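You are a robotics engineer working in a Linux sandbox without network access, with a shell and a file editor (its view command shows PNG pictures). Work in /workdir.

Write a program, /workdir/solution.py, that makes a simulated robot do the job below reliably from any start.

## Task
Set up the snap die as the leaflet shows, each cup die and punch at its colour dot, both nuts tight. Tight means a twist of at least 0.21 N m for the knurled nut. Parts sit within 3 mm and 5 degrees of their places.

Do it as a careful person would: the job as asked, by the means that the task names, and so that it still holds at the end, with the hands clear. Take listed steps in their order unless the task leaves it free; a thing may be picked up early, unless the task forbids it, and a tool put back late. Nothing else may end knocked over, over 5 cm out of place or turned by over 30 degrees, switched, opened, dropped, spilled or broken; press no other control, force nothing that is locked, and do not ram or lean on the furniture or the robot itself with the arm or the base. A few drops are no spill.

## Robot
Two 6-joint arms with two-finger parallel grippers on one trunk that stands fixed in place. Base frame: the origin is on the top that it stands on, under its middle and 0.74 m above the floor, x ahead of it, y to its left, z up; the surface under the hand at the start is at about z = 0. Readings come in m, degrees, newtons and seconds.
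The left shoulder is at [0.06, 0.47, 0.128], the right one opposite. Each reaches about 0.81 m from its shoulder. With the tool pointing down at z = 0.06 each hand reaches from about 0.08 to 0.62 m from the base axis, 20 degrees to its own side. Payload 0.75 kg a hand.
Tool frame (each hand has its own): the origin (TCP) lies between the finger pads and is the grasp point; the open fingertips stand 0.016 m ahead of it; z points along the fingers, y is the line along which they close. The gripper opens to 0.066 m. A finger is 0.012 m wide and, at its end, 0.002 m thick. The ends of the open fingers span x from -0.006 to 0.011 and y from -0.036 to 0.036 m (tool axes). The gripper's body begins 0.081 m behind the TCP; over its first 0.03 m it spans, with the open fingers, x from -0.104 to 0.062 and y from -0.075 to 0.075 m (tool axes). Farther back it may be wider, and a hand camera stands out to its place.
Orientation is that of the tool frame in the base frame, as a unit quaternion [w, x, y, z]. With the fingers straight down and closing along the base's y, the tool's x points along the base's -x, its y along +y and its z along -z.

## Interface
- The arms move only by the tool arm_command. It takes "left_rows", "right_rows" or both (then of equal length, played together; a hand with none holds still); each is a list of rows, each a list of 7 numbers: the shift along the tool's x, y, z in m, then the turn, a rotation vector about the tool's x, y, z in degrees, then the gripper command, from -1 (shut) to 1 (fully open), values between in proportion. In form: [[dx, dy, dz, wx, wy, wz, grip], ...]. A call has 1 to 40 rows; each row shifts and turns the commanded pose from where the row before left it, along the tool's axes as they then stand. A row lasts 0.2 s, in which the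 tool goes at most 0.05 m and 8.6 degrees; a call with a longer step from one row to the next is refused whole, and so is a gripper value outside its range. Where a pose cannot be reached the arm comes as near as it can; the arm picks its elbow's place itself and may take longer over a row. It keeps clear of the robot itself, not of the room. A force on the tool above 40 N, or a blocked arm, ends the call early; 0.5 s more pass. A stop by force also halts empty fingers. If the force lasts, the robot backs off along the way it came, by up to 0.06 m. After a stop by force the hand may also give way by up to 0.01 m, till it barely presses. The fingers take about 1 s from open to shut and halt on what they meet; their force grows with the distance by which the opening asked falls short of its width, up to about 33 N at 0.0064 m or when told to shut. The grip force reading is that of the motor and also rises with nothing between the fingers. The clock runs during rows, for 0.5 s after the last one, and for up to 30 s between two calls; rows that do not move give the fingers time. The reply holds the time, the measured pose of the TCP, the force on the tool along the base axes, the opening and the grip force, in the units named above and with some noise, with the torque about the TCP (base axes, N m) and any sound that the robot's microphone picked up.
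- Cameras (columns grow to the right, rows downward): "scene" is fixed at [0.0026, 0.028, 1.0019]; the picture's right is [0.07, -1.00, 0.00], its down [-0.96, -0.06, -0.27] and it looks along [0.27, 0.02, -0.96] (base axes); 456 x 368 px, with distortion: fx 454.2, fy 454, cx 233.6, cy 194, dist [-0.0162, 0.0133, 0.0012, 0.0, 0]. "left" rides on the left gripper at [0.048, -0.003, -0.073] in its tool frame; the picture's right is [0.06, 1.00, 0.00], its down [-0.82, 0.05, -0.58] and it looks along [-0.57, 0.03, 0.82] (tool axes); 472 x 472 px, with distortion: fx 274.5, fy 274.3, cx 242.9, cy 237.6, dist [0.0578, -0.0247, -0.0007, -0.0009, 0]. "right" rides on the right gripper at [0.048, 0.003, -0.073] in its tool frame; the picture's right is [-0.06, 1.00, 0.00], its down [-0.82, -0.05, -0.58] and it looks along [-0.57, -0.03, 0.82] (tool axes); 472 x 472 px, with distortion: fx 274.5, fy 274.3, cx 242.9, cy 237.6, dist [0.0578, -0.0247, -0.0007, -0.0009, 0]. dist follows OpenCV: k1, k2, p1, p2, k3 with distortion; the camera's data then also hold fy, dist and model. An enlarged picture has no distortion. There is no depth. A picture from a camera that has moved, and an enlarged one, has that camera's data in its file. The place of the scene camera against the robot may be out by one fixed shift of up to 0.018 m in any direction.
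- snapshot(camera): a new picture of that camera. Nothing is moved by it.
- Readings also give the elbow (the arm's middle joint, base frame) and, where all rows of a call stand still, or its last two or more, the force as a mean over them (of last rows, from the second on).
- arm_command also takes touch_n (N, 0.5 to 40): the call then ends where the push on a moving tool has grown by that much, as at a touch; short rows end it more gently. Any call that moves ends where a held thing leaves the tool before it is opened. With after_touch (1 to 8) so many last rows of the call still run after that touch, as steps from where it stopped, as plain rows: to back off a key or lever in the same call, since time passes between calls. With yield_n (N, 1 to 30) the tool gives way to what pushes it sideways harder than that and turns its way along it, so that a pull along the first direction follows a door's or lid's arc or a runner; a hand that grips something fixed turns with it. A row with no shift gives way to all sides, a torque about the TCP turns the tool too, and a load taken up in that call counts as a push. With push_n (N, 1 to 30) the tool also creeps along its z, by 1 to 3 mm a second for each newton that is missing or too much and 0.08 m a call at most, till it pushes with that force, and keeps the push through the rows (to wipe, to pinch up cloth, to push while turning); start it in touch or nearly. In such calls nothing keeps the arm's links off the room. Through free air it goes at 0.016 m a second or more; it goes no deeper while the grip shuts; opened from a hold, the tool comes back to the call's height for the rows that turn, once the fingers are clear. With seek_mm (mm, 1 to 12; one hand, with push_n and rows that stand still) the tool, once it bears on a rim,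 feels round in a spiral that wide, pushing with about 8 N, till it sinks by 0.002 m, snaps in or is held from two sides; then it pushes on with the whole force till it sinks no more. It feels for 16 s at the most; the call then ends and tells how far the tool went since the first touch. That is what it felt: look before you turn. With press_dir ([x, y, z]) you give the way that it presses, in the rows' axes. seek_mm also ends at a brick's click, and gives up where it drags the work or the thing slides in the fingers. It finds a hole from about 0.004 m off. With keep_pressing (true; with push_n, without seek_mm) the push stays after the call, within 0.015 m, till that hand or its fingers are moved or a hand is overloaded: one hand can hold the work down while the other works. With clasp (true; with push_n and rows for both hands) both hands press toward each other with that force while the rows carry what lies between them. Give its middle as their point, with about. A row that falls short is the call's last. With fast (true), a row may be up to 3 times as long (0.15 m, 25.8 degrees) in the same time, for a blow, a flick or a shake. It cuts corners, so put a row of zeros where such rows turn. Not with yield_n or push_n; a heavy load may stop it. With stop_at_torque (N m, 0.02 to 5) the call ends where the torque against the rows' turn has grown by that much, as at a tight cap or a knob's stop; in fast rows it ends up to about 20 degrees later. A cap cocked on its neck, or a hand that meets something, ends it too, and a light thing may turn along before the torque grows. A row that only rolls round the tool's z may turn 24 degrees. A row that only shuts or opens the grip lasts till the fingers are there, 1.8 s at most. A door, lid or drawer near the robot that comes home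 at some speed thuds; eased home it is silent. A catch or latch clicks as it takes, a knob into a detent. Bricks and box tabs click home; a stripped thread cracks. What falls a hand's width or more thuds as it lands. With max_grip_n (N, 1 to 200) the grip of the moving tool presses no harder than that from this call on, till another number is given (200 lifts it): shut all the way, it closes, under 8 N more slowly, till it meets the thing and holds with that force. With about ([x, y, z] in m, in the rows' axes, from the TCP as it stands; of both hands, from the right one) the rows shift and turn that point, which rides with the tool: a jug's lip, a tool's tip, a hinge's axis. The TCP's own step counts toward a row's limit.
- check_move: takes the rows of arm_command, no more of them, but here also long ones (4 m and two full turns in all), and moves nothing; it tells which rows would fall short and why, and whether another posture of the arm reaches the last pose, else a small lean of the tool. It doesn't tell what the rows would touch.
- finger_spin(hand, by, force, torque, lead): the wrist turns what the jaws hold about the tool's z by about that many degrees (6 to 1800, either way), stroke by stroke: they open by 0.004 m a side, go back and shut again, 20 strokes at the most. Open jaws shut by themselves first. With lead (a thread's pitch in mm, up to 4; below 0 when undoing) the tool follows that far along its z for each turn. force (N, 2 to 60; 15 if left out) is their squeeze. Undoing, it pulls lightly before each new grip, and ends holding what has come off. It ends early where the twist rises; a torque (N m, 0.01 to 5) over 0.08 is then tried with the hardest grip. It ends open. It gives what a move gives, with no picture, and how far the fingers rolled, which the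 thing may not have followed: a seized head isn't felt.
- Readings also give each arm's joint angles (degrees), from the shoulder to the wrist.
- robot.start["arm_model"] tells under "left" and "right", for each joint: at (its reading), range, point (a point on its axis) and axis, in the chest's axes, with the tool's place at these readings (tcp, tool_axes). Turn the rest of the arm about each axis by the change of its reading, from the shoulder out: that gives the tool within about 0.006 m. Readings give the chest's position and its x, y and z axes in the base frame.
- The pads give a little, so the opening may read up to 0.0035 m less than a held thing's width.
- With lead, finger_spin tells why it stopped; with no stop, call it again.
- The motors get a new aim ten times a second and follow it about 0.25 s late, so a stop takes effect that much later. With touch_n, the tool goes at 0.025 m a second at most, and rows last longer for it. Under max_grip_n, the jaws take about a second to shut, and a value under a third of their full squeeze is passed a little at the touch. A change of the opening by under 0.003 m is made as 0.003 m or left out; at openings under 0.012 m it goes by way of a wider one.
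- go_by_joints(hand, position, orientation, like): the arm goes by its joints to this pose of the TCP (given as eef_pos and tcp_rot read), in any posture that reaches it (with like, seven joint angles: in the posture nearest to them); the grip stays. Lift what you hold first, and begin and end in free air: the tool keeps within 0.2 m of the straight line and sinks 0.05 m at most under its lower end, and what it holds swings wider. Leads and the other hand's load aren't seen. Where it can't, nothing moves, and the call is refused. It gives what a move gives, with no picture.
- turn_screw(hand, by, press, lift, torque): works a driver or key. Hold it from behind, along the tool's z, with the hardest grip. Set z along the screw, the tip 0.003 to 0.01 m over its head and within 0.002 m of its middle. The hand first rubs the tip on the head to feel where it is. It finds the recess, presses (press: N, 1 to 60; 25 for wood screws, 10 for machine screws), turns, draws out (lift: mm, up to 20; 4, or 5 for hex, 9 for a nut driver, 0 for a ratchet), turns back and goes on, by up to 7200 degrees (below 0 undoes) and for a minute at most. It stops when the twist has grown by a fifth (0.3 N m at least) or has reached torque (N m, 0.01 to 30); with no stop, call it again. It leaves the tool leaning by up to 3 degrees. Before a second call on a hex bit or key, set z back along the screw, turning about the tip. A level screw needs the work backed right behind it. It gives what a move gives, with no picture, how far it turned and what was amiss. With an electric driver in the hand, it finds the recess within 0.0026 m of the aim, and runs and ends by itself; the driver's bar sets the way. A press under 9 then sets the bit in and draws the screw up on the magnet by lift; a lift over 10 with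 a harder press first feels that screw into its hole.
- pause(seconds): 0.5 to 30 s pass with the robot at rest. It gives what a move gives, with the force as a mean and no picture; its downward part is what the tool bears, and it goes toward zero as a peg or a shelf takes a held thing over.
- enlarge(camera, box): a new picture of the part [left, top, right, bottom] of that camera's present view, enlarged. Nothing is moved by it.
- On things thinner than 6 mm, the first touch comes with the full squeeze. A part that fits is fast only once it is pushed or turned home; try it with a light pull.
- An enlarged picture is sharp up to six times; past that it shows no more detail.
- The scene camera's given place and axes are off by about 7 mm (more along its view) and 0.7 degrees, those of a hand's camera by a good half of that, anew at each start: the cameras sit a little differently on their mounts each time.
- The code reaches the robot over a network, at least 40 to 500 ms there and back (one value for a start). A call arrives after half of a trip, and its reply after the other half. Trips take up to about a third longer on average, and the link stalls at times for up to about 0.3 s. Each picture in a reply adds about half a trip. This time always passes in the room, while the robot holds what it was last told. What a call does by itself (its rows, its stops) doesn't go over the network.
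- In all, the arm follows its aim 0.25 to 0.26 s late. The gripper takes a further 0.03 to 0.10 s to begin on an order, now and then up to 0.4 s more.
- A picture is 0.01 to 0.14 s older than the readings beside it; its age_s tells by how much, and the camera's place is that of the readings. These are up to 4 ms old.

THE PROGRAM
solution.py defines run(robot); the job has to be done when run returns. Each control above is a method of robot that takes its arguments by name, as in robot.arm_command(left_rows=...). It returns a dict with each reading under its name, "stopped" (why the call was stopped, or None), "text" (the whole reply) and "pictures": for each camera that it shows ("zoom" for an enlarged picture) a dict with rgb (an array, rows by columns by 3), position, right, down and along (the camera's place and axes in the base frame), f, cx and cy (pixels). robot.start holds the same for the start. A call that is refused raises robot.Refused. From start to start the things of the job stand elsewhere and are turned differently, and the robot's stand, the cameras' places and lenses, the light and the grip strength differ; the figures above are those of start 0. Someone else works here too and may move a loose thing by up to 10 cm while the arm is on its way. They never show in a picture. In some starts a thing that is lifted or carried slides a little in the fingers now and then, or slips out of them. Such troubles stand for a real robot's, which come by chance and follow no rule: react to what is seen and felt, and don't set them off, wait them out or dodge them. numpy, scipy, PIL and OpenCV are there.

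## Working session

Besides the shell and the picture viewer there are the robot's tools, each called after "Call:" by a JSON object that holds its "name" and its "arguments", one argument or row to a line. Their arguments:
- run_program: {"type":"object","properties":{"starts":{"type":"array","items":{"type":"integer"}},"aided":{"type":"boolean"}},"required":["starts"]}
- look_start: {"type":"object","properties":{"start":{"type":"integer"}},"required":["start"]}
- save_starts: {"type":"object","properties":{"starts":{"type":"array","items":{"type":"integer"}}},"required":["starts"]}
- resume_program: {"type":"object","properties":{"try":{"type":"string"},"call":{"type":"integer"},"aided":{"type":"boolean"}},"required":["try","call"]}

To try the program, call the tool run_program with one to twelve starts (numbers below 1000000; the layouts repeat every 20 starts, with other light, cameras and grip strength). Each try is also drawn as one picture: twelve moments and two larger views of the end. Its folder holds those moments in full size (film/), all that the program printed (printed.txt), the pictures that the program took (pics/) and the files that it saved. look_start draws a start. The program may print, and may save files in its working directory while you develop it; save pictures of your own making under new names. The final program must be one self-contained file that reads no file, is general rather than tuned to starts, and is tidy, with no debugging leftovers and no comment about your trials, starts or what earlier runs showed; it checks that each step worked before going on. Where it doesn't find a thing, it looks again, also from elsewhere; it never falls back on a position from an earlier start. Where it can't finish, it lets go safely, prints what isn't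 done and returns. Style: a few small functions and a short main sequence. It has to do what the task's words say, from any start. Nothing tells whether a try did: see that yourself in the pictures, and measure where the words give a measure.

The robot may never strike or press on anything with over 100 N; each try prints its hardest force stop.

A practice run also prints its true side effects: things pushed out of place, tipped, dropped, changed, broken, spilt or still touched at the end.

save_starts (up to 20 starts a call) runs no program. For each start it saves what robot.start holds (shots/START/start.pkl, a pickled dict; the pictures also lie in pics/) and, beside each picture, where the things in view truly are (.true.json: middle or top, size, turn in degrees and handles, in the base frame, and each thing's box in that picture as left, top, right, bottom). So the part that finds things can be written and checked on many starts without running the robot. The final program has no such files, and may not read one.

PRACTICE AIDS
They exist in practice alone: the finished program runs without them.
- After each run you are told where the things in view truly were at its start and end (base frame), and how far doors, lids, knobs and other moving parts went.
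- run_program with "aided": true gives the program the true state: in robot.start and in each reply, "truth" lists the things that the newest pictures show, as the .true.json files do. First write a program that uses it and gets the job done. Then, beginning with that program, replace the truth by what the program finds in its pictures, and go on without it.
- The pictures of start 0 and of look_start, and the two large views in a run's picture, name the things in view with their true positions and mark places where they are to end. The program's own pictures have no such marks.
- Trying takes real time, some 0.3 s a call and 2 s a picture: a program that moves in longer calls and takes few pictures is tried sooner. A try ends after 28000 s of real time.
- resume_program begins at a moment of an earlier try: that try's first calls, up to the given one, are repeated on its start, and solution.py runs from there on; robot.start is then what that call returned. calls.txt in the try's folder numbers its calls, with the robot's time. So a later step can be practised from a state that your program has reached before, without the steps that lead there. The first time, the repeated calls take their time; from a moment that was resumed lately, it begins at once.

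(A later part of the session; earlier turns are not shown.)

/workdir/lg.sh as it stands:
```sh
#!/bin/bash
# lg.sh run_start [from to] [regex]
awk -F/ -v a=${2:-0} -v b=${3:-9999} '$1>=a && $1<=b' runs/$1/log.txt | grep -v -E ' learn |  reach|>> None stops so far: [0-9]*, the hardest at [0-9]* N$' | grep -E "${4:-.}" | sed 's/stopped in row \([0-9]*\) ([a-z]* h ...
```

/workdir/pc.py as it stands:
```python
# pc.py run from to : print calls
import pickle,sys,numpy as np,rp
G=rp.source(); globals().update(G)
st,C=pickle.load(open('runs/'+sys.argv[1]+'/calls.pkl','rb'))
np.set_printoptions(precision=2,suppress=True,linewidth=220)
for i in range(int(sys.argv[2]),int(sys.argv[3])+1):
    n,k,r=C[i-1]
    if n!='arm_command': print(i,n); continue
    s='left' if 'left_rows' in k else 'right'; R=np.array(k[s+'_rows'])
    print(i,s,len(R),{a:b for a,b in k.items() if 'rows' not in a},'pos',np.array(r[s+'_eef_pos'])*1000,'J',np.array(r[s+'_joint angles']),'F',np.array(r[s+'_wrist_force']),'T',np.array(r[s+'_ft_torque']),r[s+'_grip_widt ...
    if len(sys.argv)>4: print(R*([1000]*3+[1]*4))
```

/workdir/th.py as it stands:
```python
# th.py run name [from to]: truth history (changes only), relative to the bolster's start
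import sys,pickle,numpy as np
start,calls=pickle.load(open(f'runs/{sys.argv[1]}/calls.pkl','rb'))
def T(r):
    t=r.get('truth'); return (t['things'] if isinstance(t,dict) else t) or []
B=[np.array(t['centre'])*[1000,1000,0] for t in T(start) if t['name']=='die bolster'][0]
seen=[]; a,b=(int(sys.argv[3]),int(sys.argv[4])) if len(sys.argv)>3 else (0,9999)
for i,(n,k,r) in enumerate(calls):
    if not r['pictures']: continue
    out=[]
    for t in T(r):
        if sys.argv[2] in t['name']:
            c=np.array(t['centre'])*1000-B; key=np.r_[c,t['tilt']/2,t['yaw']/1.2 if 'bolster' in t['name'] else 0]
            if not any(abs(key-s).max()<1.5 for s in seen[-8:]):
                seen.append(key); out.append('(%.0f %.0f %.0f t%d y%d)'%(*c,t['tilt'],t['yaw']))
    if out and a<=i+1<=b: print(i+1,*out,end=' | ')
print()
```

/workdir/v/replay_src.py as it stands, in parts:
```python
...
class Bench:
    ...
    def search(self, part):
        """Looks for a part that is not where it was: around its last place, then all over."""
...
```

View /workdir/runs/023_start40/film.png

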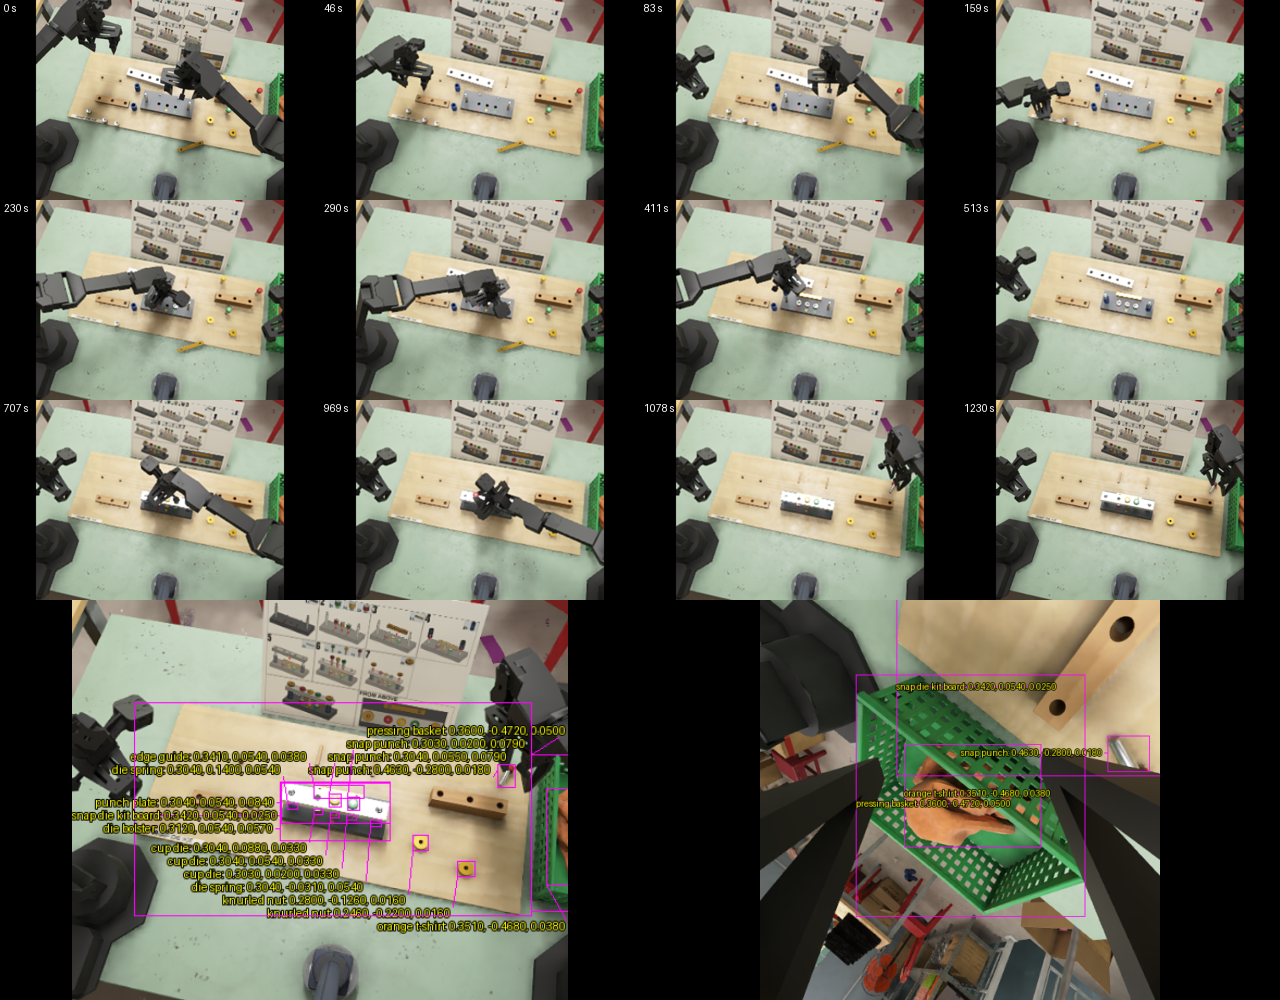

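```bash
cd /workdir && awk -F/ '$1>=326 && $1<=372' runs/023_start40/log.txt | grep -E 'reach|>>' | cut -c1-170 | head -40; python pc.py 023_start40 330 336 | cut -c1-230;  python pc.py 023_start40 362 364 | cut -c1-230; awk -F/ '$1>=462' runs/023_start40/log.txt | grep -E '>>|TROUB|move|lower' | cut -c1-260 | head -9
```

```text
326/742   reach [1.0 0.9 -1.8 0.3 -0.0 0.0] [0.1 4.9 -7.6 0.2 5.4 -1.1]
327/746   reach [0.2 0.3 -2.4 -0.1 -0.1 0.0] [0.1 5.0 -7.4 0.1 5.2 -1.1]
331/752   reach [-0.3 4.0 -5.2 -1.0 0.1 0.5] [0.3 6.2 -8.6 0.0 6.4 -1.4]
332/755   reach [-0.7 3.3 5.1 -0.2 0.5 0.1] [0.3 7.0 -9.5 0.2 7.3 -1.5]
333/758   reach [0.1 1.9 5.4 0.2 -0.0 -0.4] [0.3 7.2 -10.2 0.2 7.9 -1.2]
334/760   reach [1.0 2.2 5.4 0.4 -0.1 -0.2] [0.4 7.4 -10.8 0.2 8.2 -1.1]
337/766   reach [2.2 3.4 5.1 1.4 -0.9 0.1] [0.3 7.2 -11.9 0.1 8.6 -1.3]
338/769   reach [-0.1 0.8 6.5 0.6 -0.3 0.2] [0.4 6.8 -11.9 0.2 8.6 -1.4]
339/771   reach [0.3 0.1 1.0 0.2 -0.1 -0.2] [0.4 6.7 -11.8 0.1 8.5 -1.3]
343/778   reach [0.1 2.6 -15.2 -2.7 0.9 0.2] [0.5 7.9 -13.0 0.0 9.7 -1.4]
344/781   reach [2.1 7.0 5.2 0.6 -0.3 -0.0] [0.5 8.8 -13.9 -0.0 10.6 -1.3]
345/783   reach [2.1 6.7 5.2 0.8 -0.4 -0.2] [0.6 9.4 -14.7 -0.1 10.9 -1.2]
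346/786   reach [1.4 4.8 5.2 0.7 -0.4 0.3] [0.6 9.6 -15.3 -0.1 11.1 -1.3]
349/792   reach [2.9 7.0 4.3 1.6 -0.6 0.1] [0.6 10.1 -16.5 0.1 11.8 -1.5]
350/794   reach [2.0 4.4 5.9 0.9 -0.4 0.2] [0.6 10.3 -17.4 0.1 11.9 -1.6]
351/796   reach [0.5 1.6 7.7 0.6 -0.2 -0.3] [0.6 10.2 -17.9 0.1 12.2 -1.5]
352/799   reach [0.1 2.7 3.4 0.4 -0.2 -0.1] [0.7 10.3 -18.3 0.0 12.3 -1.4]
354/802   reach [0.1 1.0 3.4 0.7 0.2 0.2] [0.6 10.2 -18.3 0.2 12.3 -1.5]
355/805   reach [-0.1 0.9 2.7 0.5 -0.1 -0.1] [0.6 10.0 -18.2 0.2 12.1 -1.4]
356/807   reach [0.0 0.3 1.1 0.2 -0.2 0.1] [0.7 9.9 -18.1 0.2 11.9 -1.4]
360/813   reach [1.9 5.5 -8.8 -3.2 1.3 0.4] [0.7 11.1 -19.3 0.2 13.1 -1.7]
361/816   reach [4.4 10.9 5.1 -0.0 -0.0 0.0] [0.7 12.0 -20.2 0.2 14.0 -1.8]
362/819   reach [4.9 11.6 5.0 0.3 0.0 0.1] [0.7 12.7 -20.9 0.3 14.8 -1.9]
363/821   reach [4.6 12.1 5.1 0.4 -0.4 -0.1] [0.8 13.3 -21.5 0.2 15.4 -1.9]
366/827   reach [6.8 16.6 6.2 1.8 -0.9 0.1] [0.9 14.5 -22.7 0.1 16.6 -1.9]
367/830   reach [5.1 12.6 6.2 1.4 -0.5 -0.3] [0.9 15.4 -23.6 0.1 17.5 -1.6]
368/832   reach [5.3 12.6 6.6 1.3 -0.8 0.2] [0.9 16.2 -24.4 -0.0 18.2 -1.7]
369/835   reach [5.8 14.1 7.4 1.9 -1.0 0.0] [1.0 16.8 -25.0 -0.1 18.6 -1.7]
372/841   reach [4.2 8.6 6.8 3.0 -1.3 -0.0] [0.9 16.7 -25.6 0.0 18.3 -1.7]
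330 right 13 {} pos [310.3  76.7 159.4] J [66.6 37.7  0.  49.1 -3.9 72.4  7. ] F [-1.2 -1.4  0.1] T [-0.1   0.09  0.03] 0.0206 
331 snapshot
332 right 9 {} pos [310.2  78.2 149.3] J [66.9 38.6  0.  49.4 -4.5 71.9  6.8] F [-3.3 -7.3  4.5] T [-0.09  0.04  0.02] 0.0206 
333 right 9 {} pos [310.   80.  149.1] J [66.7 39.5  0.  47.6 -3.7 73.1  6. ] F [-0.2 -1.8  9.5] T [-0.31  0.14 -0.02] 0.0206 
334 right 9 {} pos [309.2  79.8 149.1] J [66.9 39.7  0.  47.3 -3.9 73.6  6.4] F [-1.5 -3.2  7.8] T [-0.21  0.16 -0.01] 0.0206 
335 right 9 {} pos [309.3  79.6 149.1] J [66.9 39.6  0.  47.4 -4.1 73.5  6.9] F [-3.  -9.4  4.3] T [-0.09  0.06  0.02] 0.0206 
336 snapshot
362 right 9 {} pos [306.7  69.6 149.5] J [66.7 39.6  0.  46.7 -4.  77.3  6.6] F [-1.4 -4.2  6.8] T [-0.21  0.11  0.01] 0.0206 
363 right 9 {} pos [307.4  69.2 149.4] J [66.5 39.8  0.  46.3 -3.5 77.6  6.3] F [ 0.1 -1.8  9.8] T [-0.25  0.11  0.  ] 0.0206 
364 right 9 {} pos [307.9  70.1 149.4] J [66.5 40.4  0.  45.2 -3.6 78.4  6.1] F [-3.9 -9.7 11.3] T [-0.02  0.03  0.01] 0.0206 
467/1051 lower True [161.8 -322.4 -4.0] [2.7 3.6 3.4]
469/1053 TROUBLE it did not go in
472/1062 move right False 9.75 [161.5 -339.4 31.9] [-0.0 0.0 -1.0] [-95.9 -109.1 32.0] [-0.0 0.0 -1.0]
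474/1079   >> None right hand out of reach, approached as far as the arm can: row 2 (row 2: joint 5 at its end (1 is at the shoulder); short by 0.01 m and 4.0 degrees)
474/1079 TROUBLE the arm was stopped on its way
475/1095   >> None right hand out of reach, approached as far as the arm can: row 1 (row 1: joint 5 at its end (1 is at the shoulder); short by 0.017 m and 4.0 degrees)
475/1095 TROUBLE the arm was stopped on its way
476/1110   >> None right hand out of reach, approached as far as the arm can: row 1 (row 1: joint 5 at its end (1 is at the shoulder); short by 0.018 m and 4.0 degrees)
476/1110 TROUBLE the arm was stopped on its way
```

```bash
cd /workdir && cat > st.py <<'E'
# insertion statistics from logs
import sys,re,glob,collections
S=collections.defaultdict(list)
for f in sorted(glob.glob('runs/'+sys.argv[1]+'_*/log.txt')):
    kind=None; out=[]; n=0; seat=False
    for l in open(f):
        w=l.split()
        if len(w)<2: continue
        if w[1]=='==': kind=re.search(r'cup|guide|spring|plate|punch|nut',l.replace('punch plate','plate'))[0]
        if w[1]=='move': seat=w[3]=='True'; n=0; ln=False; out.append([kind+w[2][0],seat,0,float(w[4])])
        if w[1]=='lineup': ln=True
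        if w[1]=='lower' and seat and ln: out[-1][2]+=1; ln=False
    print(f.split('/')[1][9:],' '.join('%s%s'%(k,n if s else '>') for k,s,n,c in out))
    for k,s,n,c in out:
        if s: S[k[:-1]].append(n)
for k,v in S.items(): print(k,len(v),sorted(collections.Counter(v).items()))
E
python st.py 023; grep -h '!!' runs/023_*/log.txt | wc -l; for s in 40 42 43 45 46 48 49 51 54 55 56 58; do echo $s $(grep '!!' runs/023_start$s/log.txt | sed 's/!! //; s/\.0//g' | head -12 | tr '\n' ' ' | cut -c1-420); done
```

```text
40 cupl2 cupl2 cupl2 guidel0 guider1 springl1 springl1 platel2 punchr1 punchr1 punchr11 punchr>
42 cupl1 cupl2 cupl> cupl2 guidel1 springl1 springl1 platel> platel1 punchr1 punchr1 punchr1 nutr1 nutr1
43 cupl1 cupl1 cupl> cupl> cupr>
45 cupl1 cupl1 cupl1 guider1 springl1 springl> springr1 plater1 punchr1 punchr1 punchr1 nutr1 nutr1
46 cupl2 cupl1 cupl1 guider1 springl1 springr0 springr1
48 cupl1 cupl1 cupl> cupl> cupl1 guider> guider1 springl1 springl1 plater> plater> plater> platel1 punchr1 punchr1 punchr1 nutr0 nutr4 nutr1
49 cupl1 cupl1 cupl5 cupl1 guider1 springl1 springl> springr1 plater2 punchr1 punchr1 punchr1 nutr1 nutr1
51 cupl1 cupl1 cupl2 guider1 springl1 springl> springr1 plater1 punchr1 punchr1 punchr1 nutr1 nutr1
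54 cupl1 cupr> cupr> cupr1
55 cupl1 cupl1 cupl1 guider1 springl1 springl> springr1 platel> plater2 punchr1 punchr1 punchr1 nutr1 nutr1
56 cupl1 cupl1 cupl1 guider1 springl1 springl> springr1 plater1 punchr1 punchr0 punchr1 punchr1 nutr1 nutr1
58 cupl5 cupl1 cupl1 guider1 springl1 springl> springr1 plater1 punchr1 punchr1 punchr1 nutr1 nutr1
cup 35 [(1, 26), (2, 7), (5, 2)]
guide 11 [(0, 1), (1, 10)]
spring 21 [(0, 1), (1, 20)]
plate 9 [(1, 6), (2, 3)]
punch 28 [(0, 1), (1, 26), (11, 1)]
nut 17 [(0, 1), (1, 15), (4, 1)]
27
40 470/1062 bolster [-3 -1 -1]
42
43
45
46 64/190 bolster [-5 2 -2] 112/285 cup [-14 -30 39 14] 196/463 cup [-6 32 41 90] 196/463 cup [-109 -54 19 90] 197/465 cup [-6 32 41 90] 197/465 cup [-250 52 10 90] 198/466 cup [-6 32 41 90] 198/466 cup [-255 59 10 90] 199/468 cup [-6 32 41 90] 199/468 cup [-255 59 10 90] 200/468 cup [-6 32 41 90] 200/468 cup [-255 59 10 90]
48
49 77/218 bolster [-2 0 1]
51
54
55
56 598/1703 cup [-5 -39 39 40]
58
```

```bash
cd /workdir && W=170 ./lg.sh 023_start46 44 116 '.' | awk '!/ die /' | grep -v -E 'find|inspect|track|lifted|grasp' | head -40; python th.py 023_start46 'cup die' 50 200; W=170 ./lg.sh 023_start46 160 200 '.' | awk '!/ die /' | head -40
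```

```text
45/152 move left True 0.69 [-59.9 270.0 39.3] [-0.3 0 -1.0] [-8.1 -33.8 55.2] [-0.3 0 -1.0]
53/168 inhand 0.71 18.73 [0.2 0.3 -0.8 0.1 0.3 0]
53/168 lineup [-1.4 -1.7 -10.9 -0.5 -0.2 0.2] E(0.1 -0.4 0.1) t1:1
55/171 inhand 0.75 20.73 [0.3 0.2 -1.0 0 0.4 0]
55/171 lineup [0.1 -0.4 1.6 -0.3 -0.2 -0.2] E(-0.3 -0.6 -0.4) t0:0
56/173 lower True [-8.4 -34.1 27.9] [-1.5 3.8 -2.9]
58/177 inhand 0.71 18.93 [0.3 0.3 -1.1 0 -1.4 0]
58/177 lineup [-0.9 -0.6 -24.6 1.3 1.0 0.1] E(0.5 -0.1 -0.4) t2:2
63/188 inhand 0.75 21.02 [0.1 0.3 -0.9 -0.1 -1.1 0]
63/188 lineup [0.2 -0.8 1.4 -0.3 -0.1 -0.3] E(0.4 -0.4 -0.3) t0:0
64/189 lower False [-8.1 -34.0 25.7] [0.6 -3.4 1.7]
64/190 !! bolster [-5.0 2.0 -2.0]
68/194 seated 0.45 0.62 [0.8 0.7 4.3 -0.8 1.0 0] E(-0.7 -1.4 -5.8) t0:14
70/198 seated 0.40 0.57 [-0.1 1.9 7.5 -2.6 0 0] E(-0.6 -1.6 -5.9) t0:14
72/205 seated 0.65 0.73 [-0.3 0.2 -2.4 -0.3 -0.4 0] E(-0.7 -1.8 -6.0) t0:14
75/213 move left True 1.14 [-30.7 222.5 38.5] [-0.1 0 -1.0] [-11.8 34.9 54.9] [-0.1 0 -1.0]
84/231 inhand 0.74 18.80 [1.2 0.2 0.1 0.2 0 0]
84/231 lineup [-1.6 0.5 -8.5 0 -0.1 0.2] E(-0.7 0.2 0.7) t0:1
87/236 inhand 0.69 15.92 [1.2 0.2 0.2 0.2 0.2 0]
87/236 lineup [0.2 0.3 0.4 -0.1 -0.1 -0.5] E(-0.5 0.2 1.3) t0:1
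88/238 lower False [-12.1 36.3 24.1] [1.0 -1.5 1.8]
92/244 seated 0.65 0.83 [0.2 -0.1 0.1 -0.1 -0.1 0] E(-0.1 0.7 0.3) t0:0
95/251 move left True 0.31 [-138.8 209.8 29.5] [-0.1 0 -1.0] [-12.6 1.5 55.2] [-0.1 0 -1.0]
104/270 inhand 0.71 17.08 [-0.4 0.2 -1.2 0.1 -0.3 0]
104/270 lineup [2.2 4.5 -6.1 0.2 0.2 0] E(-0.7 0.1 0.6) t0:1
107/276 inhand 0.72 16.89 [-0.3 0.1 -1.4 0.1 -0.1 0]
107/276 lineup [0.3 0.3 0.6 -0.4 -0.1 -0.3] E(0.1 0.3 0.8) t0:1
108/278 lower False [-13.6 2.3 22.3] [0.7 -1.8 1.9]
112/282 seated 0.65 0.78 [-0.4 -0.3 -0.1 -0.1 -0.5 0] E(-0.1 0.8 -0.2) t0:0
112/282 == edge guide [-147.0 52.2 9.7]
112/285 !! cup [-14.0 -30.0 39.0 14.0]
116/296 move right True 0.12 [-143.3 58.5 27.4] [-0.1 -0.1 -1.0] [23.0 4.6 55.8] [0 0 -1.0]
53 (-7 -32 60 t1 y22) | 55 (-8 -33 48 t0 y22) | 58 (-8 -33 74 t2 y19) | 68 (-14 -30 39 t14 y5) | 84 (-10 36 57 t1 y-68) | 87 (-12 36 48 t1 y-67) | 92 (-12 36 33 t0 y-66) (-140 210 13 t0 y-43) | 104 (-15 -2 55 t1 y-75) | 107 (-14 2 48 t1 y-75) | 112 (-13 2 33 t0 y-76) | 
161/382 seated 0.61 0.78 [-0.4 0.3 0.8 -0.4 -0.7 0] E(0.3 -0.3 0) t0:0
161/382 == spring [64.8 95.8 31.2]
165/395 inspect 0.88 0.82 E(-0.7 0.5 -0.4) t0:0
165/395 move right True 1.06 [62.6 94.8 48.2] [-0.4 0 -0.9] [-16.3 -83.9 75.6] [-0.4 0 -0.9]
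168/401 track 0.82 E(-0.5 0.5 -0.3) t0:0
170/405 grasp [1.2 -1.4 -2.2 0.2 -0.1 -0.2]
171/408 TROUBLE the fingers met something
171/408 == spring [63.5 96.5 31.7]
174/415 inspect 0.86 0.80 E(-0.3 0.8 -0.5) t0:0
174/415 move right True 1.10 [63.5 96.7 47.7] [-0.3 0 -1.0] [-15.8 -82.4 75.1] [-0.3 0 -1.0]
176/419 track 0.75 E(-0.5 0.8 -0.3) t0:0
181/430 grasp [0.2 0.7 -4.0 0 0 0.3]
184/434 lifted 19.50 [7.0 0 36.2]
186/439 inhand 0.62 13.59 [-0.3 -0.2 -0.1 -0.3 -0.4 0]
186/439 lineup [2.2 1.5 -15.7 -0.7 0.2 -0.5] E(0.5 0.6 -0.3) t1:1
191/449 inhand 0.66 15.91 [-0.4 -0.3 -0.2 -0.1 -0.6 0]
191/449 lineup [0.8 1.6 0.5 0.1 0.2 -0.3] E(0.9 1.2 0.4) t0:0
196/459 inhand 0.62 14.23 [-0.4 -0.2 -0.1 -0.1 -0.3 0]
196/459 lineup [-0.1 -0.2 -1.0 0.2 -0.2 0] E(0.9 0.9 0) t0:0
196/463 !! cup [-6.0 32.0 41.0 90.0]
196/463 !! cup [-109.0 -54.0 19.0 90.0]
197/463 lower False [-16.3 -84.1 38.8] [5.1 5.0 4.1]
197/465 !! cup [-6.0 32.0 41.0 90.0]
197/465 !! cup [-250.0 52.0 10.0 90.0]
198/466 !! cup [-6.0 32.0 41.0 90.0]
198/466 !! cup [-255.0 59.0 10.0 90.0]
199/468 !! cup [-6.0 32.0 41.0 90.0]
199/468 !! cup [-255.0 59.0 10.0 90.0]
200/468 !! cup [-6.0 32.0 41.0 90.0]
200/468 !! cup [-255.0 59.0 10.0 90.0]
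```

```bash
cd /workdir && wc -l src/*.py && cat src/e_arm.py
```

```text
  236 src/a_shapes.py
  219 src/b_view.py
   79 src/c_model.py
  149 src/d_find.py
  200 src/e_arm.py
  104 src/f_plan.py
  198 src/g_bench.py
  345 src/h_job.py
 1530 total
# ---------------------------------------------------------------- the arm

FULL_OPENING, CRUISING_HEIGHT, TRUNK_ROOM = 66, 126, 110

# Friction keeps each joint behind its command by its play; the shoulder's play and sag grow with the reach.
PLAY, SHOULDER_PLAY, SHOULDER_SAG = np.array([.13, .45, .45, .15, .28, .15]), .0017, -.003
LEAST_REVERSAL = np.array([.03, .08, .06, .08, .08, .1])
# For exact work each joint backs off by this much and creeps in again, always from the same side.
BACK_OFF = np.array([.35, .8, .6, -.5, -.7, .6])


class Trouble(Exception):
    """A step has not worked out."""


def hand_points(opening):
    """Points on the fingers and the hand's body in the tool frame, and the room that each should keep."""
    points = []
    for z in (16, 10, 3, -5, -15, -27, -40, -55, -70):
        back = min(16 - z, 68)
        xs = np.linspace(min(-3, -1.5 - .34 * back), max(9, 8.1 + .22 * back), 3 if z > -20 else 5)
        points += product(xs, np.outer((1, -1), opening / 2 + np.array([.05 * back, 2.4 + .4 * back])).ravel(), [z])
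    points += product(np.linspace(-25, 25, 6), np.linspace(-76, 76, 16), [-81])
    points += product((-25, 0, 25), np.linspace(-76, 76, 13), [-108])
    points += product((42, 53, 64), (-12, 0, 12), (-74, -96))
    points += product((-104, -82, -60), (-25, 0, 25), (-105, -150))
    points += product((-40, 40), (-40, 0, 40), (-140, -180, -220))
    points = np.array(points)
    return points, np.clip((10 - points[:, 2]) * .08, 0, 7)


def camera_pose(picture):
    axes = np.array([picture[name] for name in ("right", "down", "along")]).T
    return pose_of(Rotation.from_matrix(axes).as_matrix(), 1000 * np.array(picture["position"]))


class Arm:
    """One arm with its hand and camera. Poses given to it and by it are true ones, in the world frame;
    its readings and its aim, the pose last commanded, are in the base frame."""

    def __init__(self, robot, side):
        self.robot, self.side, self.sign = robot, side, 1 if side == "left" else -1
        self.shoulder = 1000 * np.add(robot.start["arm_model"][side]["point"][1], robot.start["chest position"])
        self.calibration = Calibration(self.shoulder)
        self.take_in(robot.start)
        self.ways, self.trim = np.zeros(6), np.zeros(6)
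        self.aim = self.reading_at(self.angles + self.lead(self.angles) / 2)
        self.mount, self.white = inv(self.reading) @ camera_pose(robot.start["pictures"][side]), 1
        self.jaws, self.held, self.grasp, self.first_grasp = FULL_OPENING, None, None, None

    def take_in(self, reply):
        axes = Rotation.from_quat(np.roll(reply[f"{self.side}_tcp_rot"], -1)).as_matrix()
        self.reading = pose_of(axes, 1000 * np.array(reply[f"{self.side}_eef_pos"]))
        self.angles = joints_for(self.shoulder, self.reading)
        self.opening, self.twist = 1000 * reply[f"{self.side}_grip_width"], reply[f"{self.side}_ft_torque"][2]
        self.reply = reply  #D

    def pose(self):
        return self.calibration.true_pose(self.reading)

    def angles_for(self, pose):
        return joints_for(self.shoulder, self.calibration.reading_for(pose))

    def reading_at(self, angles):
        return links_for(self.shoulder, angles)[-1]

    def strain(self, pose):
        """How awkward the pose is for this arm: 0 when easy, infinite when out of reach."""
        reading = self.calibration.rough_reading(pose)
        angles, wrist = joints_for(self.shoulder, reading), apply(reading, (0, 0, -HAND))
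        from_trunk = norm(np.linspace(self.shoulder[:2], wrist[:2], 16), axis=1).min() - TRUNK_ROOM
        spare = np.r_[np.minimum(angles - JOINT_LOW, JOINT_HIGH - angles), from_trunk]
        return np.inf if spare.min() < 0 else (ramp(spare, np.array([20, 12, 35, 50, 12, 30, 30]), 0) ** 2).sum()

    def send(self, steps, **options):
        """Plays the steps and keeps track of the aim; tells whether they ran to their end."""
        grip = 2 * self.jaws / FULL_OPENING - 1
        for first in range(0, len(steps), 40):
            rows = [[*map(float, np.r_[step[:3] / 1000, step[3:], grip])] for step in steps[first:first + 40]]
            reply = self.robot.arm_command(**{f"{self.side}_rows": rows}, **options)
            self.take_in(reply)
            for step in steps[first:first + 40]:
                self.aim = self.aim @ motion(step)
            if reply["stopped"] or "out of reach" in reply["text"]:
                touched = "row's line" in str(reply["stopped"])
                self.aim = shift(z=self.reading[2, 3] - self.aim[2, 3]) @ self.aim if touched else self.reading
                self.ways = np.zeros(6)
                return False
        return True

    def lead(self, angles):
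        """How far each joint's command has to run ahead of it."""
        shoulder = np.eye(6)[1] * norm((self.reading_at(angles)[:3, 3] - self.shoulder)[:2])
        return self.trim + SHOULDER_SAG * shoulder + self.ways * (PLAY + SHOULDER_PLAY * shoulder)

    def follow(self, *legs, **options):
        """Follows the legs, each a list of joint angles. Where a joint reverses, its command leaps the play."""
        last, furthest, commands = self.angles, self.angles, []
        for leg in legs:
            for index, angles in enumerate(leg):
                ways = np.where(abs(angles - furthest) > LEAST_REVERSAL, np.sign(angles - furthest), self.ways)
                furthest = np.where((angles - furthest) * ways > 0, angles, furthest)
                leap, self.ways = index == 0 and (ways != self.ways).any(), ways
                commands += [place + self.lead(place) for place in [last] * int(leap) + [angles]]
                last = angles
        aims = [self.aim]
        for command in commands:
            aims += between(aims[-1], self.reading_at(command), 48, 8.3)
        return self.send([amounts_of(inv(a) @ b) for a, b in zip(aims, aims[1:])], **options)

    def leg(self, start, end, stride=25):
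        """The joint angles along the straight line between two sets of them."""
        return [joints_for(self.shoulder, reading)
                for reading in between(self.reading_at(start), self.reading_at(end), stride, 7)]

    def line(self, goal, stride=25, **options):
        return self.follow(self.leg(self.angles, self.angles_for(goal), stride), **options)

    def approach(self, goal, *legs, learning=.5):
        """Goes along the legs and creeps up to the goal, in free air; learns from where the joints come to rest."""
        end = self.angles_for(goal)
        creep = np.linspace(end - BACK_OFF, end, 7)
        if not self.follow(*legs, self.leg(legs[-1][-1] if legs else self.angles, creep[0]), creep[1:]):
            self.check_grip()
            raise Trouble("the arm was stopped on its way")
        self.trim = self.trim + learning * np.clip(end - self.angles, -1.5, 1.5)

    def reach(self, goal, point=(0, 0, 0), within=.8, in_height=3):
        """Brings the tool, and above all this point of it, to the goal."""
        for learning in (.6, .5, .4, .3):
            error = gap(self.pose() @ shift(*point), goal @ shift(*point))
            note("  reach", error, self.trim, quiet=True)  #D
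            if norm(error * (1, 1, within / in_height, .5, .5, .7)) < within:
                break
            self.approach(goal, learning=learning)

    def relax(self):
        """Puts each joint's command in the middle of its play, so that the arm presses on nothing and stays put."""
        self.ways = np.zeros(6)
        self.follow([self.angles])

    def lowest(self, pose):
        points = hand_points(FULL_OPENING)[0]
        if self.held:
            points = np.vstack([points, apply(self.grasp, self.held.points)])
        return apply(pose, points)[:, 2].min()

    def raised(self, pose):
        """The pose moved straight up toward the cruising height, as far as the arm reaches."""
        for rise in np.arange(CRUISING_HEIGHT - self.lowest(pose), 0, -8):
            if self.strain(shift(z=rise) @ pose) < np.inf:
                return shift(z=rise) @ pose
        return pose

    def travel(self, goal, jaws=None):
        """Rises, sets the jaws, goes over everything by the joints and comes down to the goal."""
        if jaws not in (None, self.jaws):
            if self.lowest(self.pose()) < CRUISING_HEIGHT - 10:
                self.line(self.raised(self.pose()), 35)
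            self.jaws = jaws
        first, last = (self.angles_for(self.raised(pose)) for pose in (self.pose(), goal))
        over = np.linspace(first, last, 30)
        for angles in over:
            reading = self.reading_at(angles)
            missing = max(0, CRUISING_HEIGHT - self.lowest(self.calibration.true_pose(reading)))
            angles[1] -= np.degrees(missing / norm((reading[:3, 3] - self.shoulder)[:2]))
        poses = [self.reading_at(angles) for angles in over]
        legs = [amounts_of(inv(a) @ b) for a, b in zip(poses, poses[1:])]
        marks = np.cumsum([0] + [max(norm(leg[:3]) / (30 if self.held else 40), norm(leg[3:]) / 7.5, 1e-6) for leg in legs])
        stops = np.linspace(0, marks[-1], int(marks[-1]) + 2)[1:]
        self.approach(goal, self.leg(self.angles, over[0], 30),
                      np.array([np.interp(stops, marks, column) for column in over.T]).T, learning=.8)

    def roll(self, angle, stride=23.9, **options):
        """Turns the wrist's last joint alone."""
        count, self.ways[5] = int(abs(angle) / stride) + 1, np.sign(angle)
        return self.send([np.r_[np.zeros(5), angle / count]] * count, **options)

    def set_jaws(self, opening):
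        self.jaws = opening
        self.send([np.zeros(6)])

    def fits_jaws(self, part):
        return part.width - 5 < self.opening < part.width + 6

    def check_grip(self):
        if self.held and not self.fits_jaws(self.held):
            raise Trouble("it slipped out of the fingers")

    def picture(self):
        picture = self.robot.snapshot(camera=self.side)["pictures"][self.side]
        return dict(picture, reading=self.reading, opening=self.opening)

    def view_of(self, picture):
        tool = self.calibration.true_pose(picture["reading"])
        view = View(picture, tool @ self.mount, self.white)
        view.mask_fingers(tool, picture["opening"])
        return view
```

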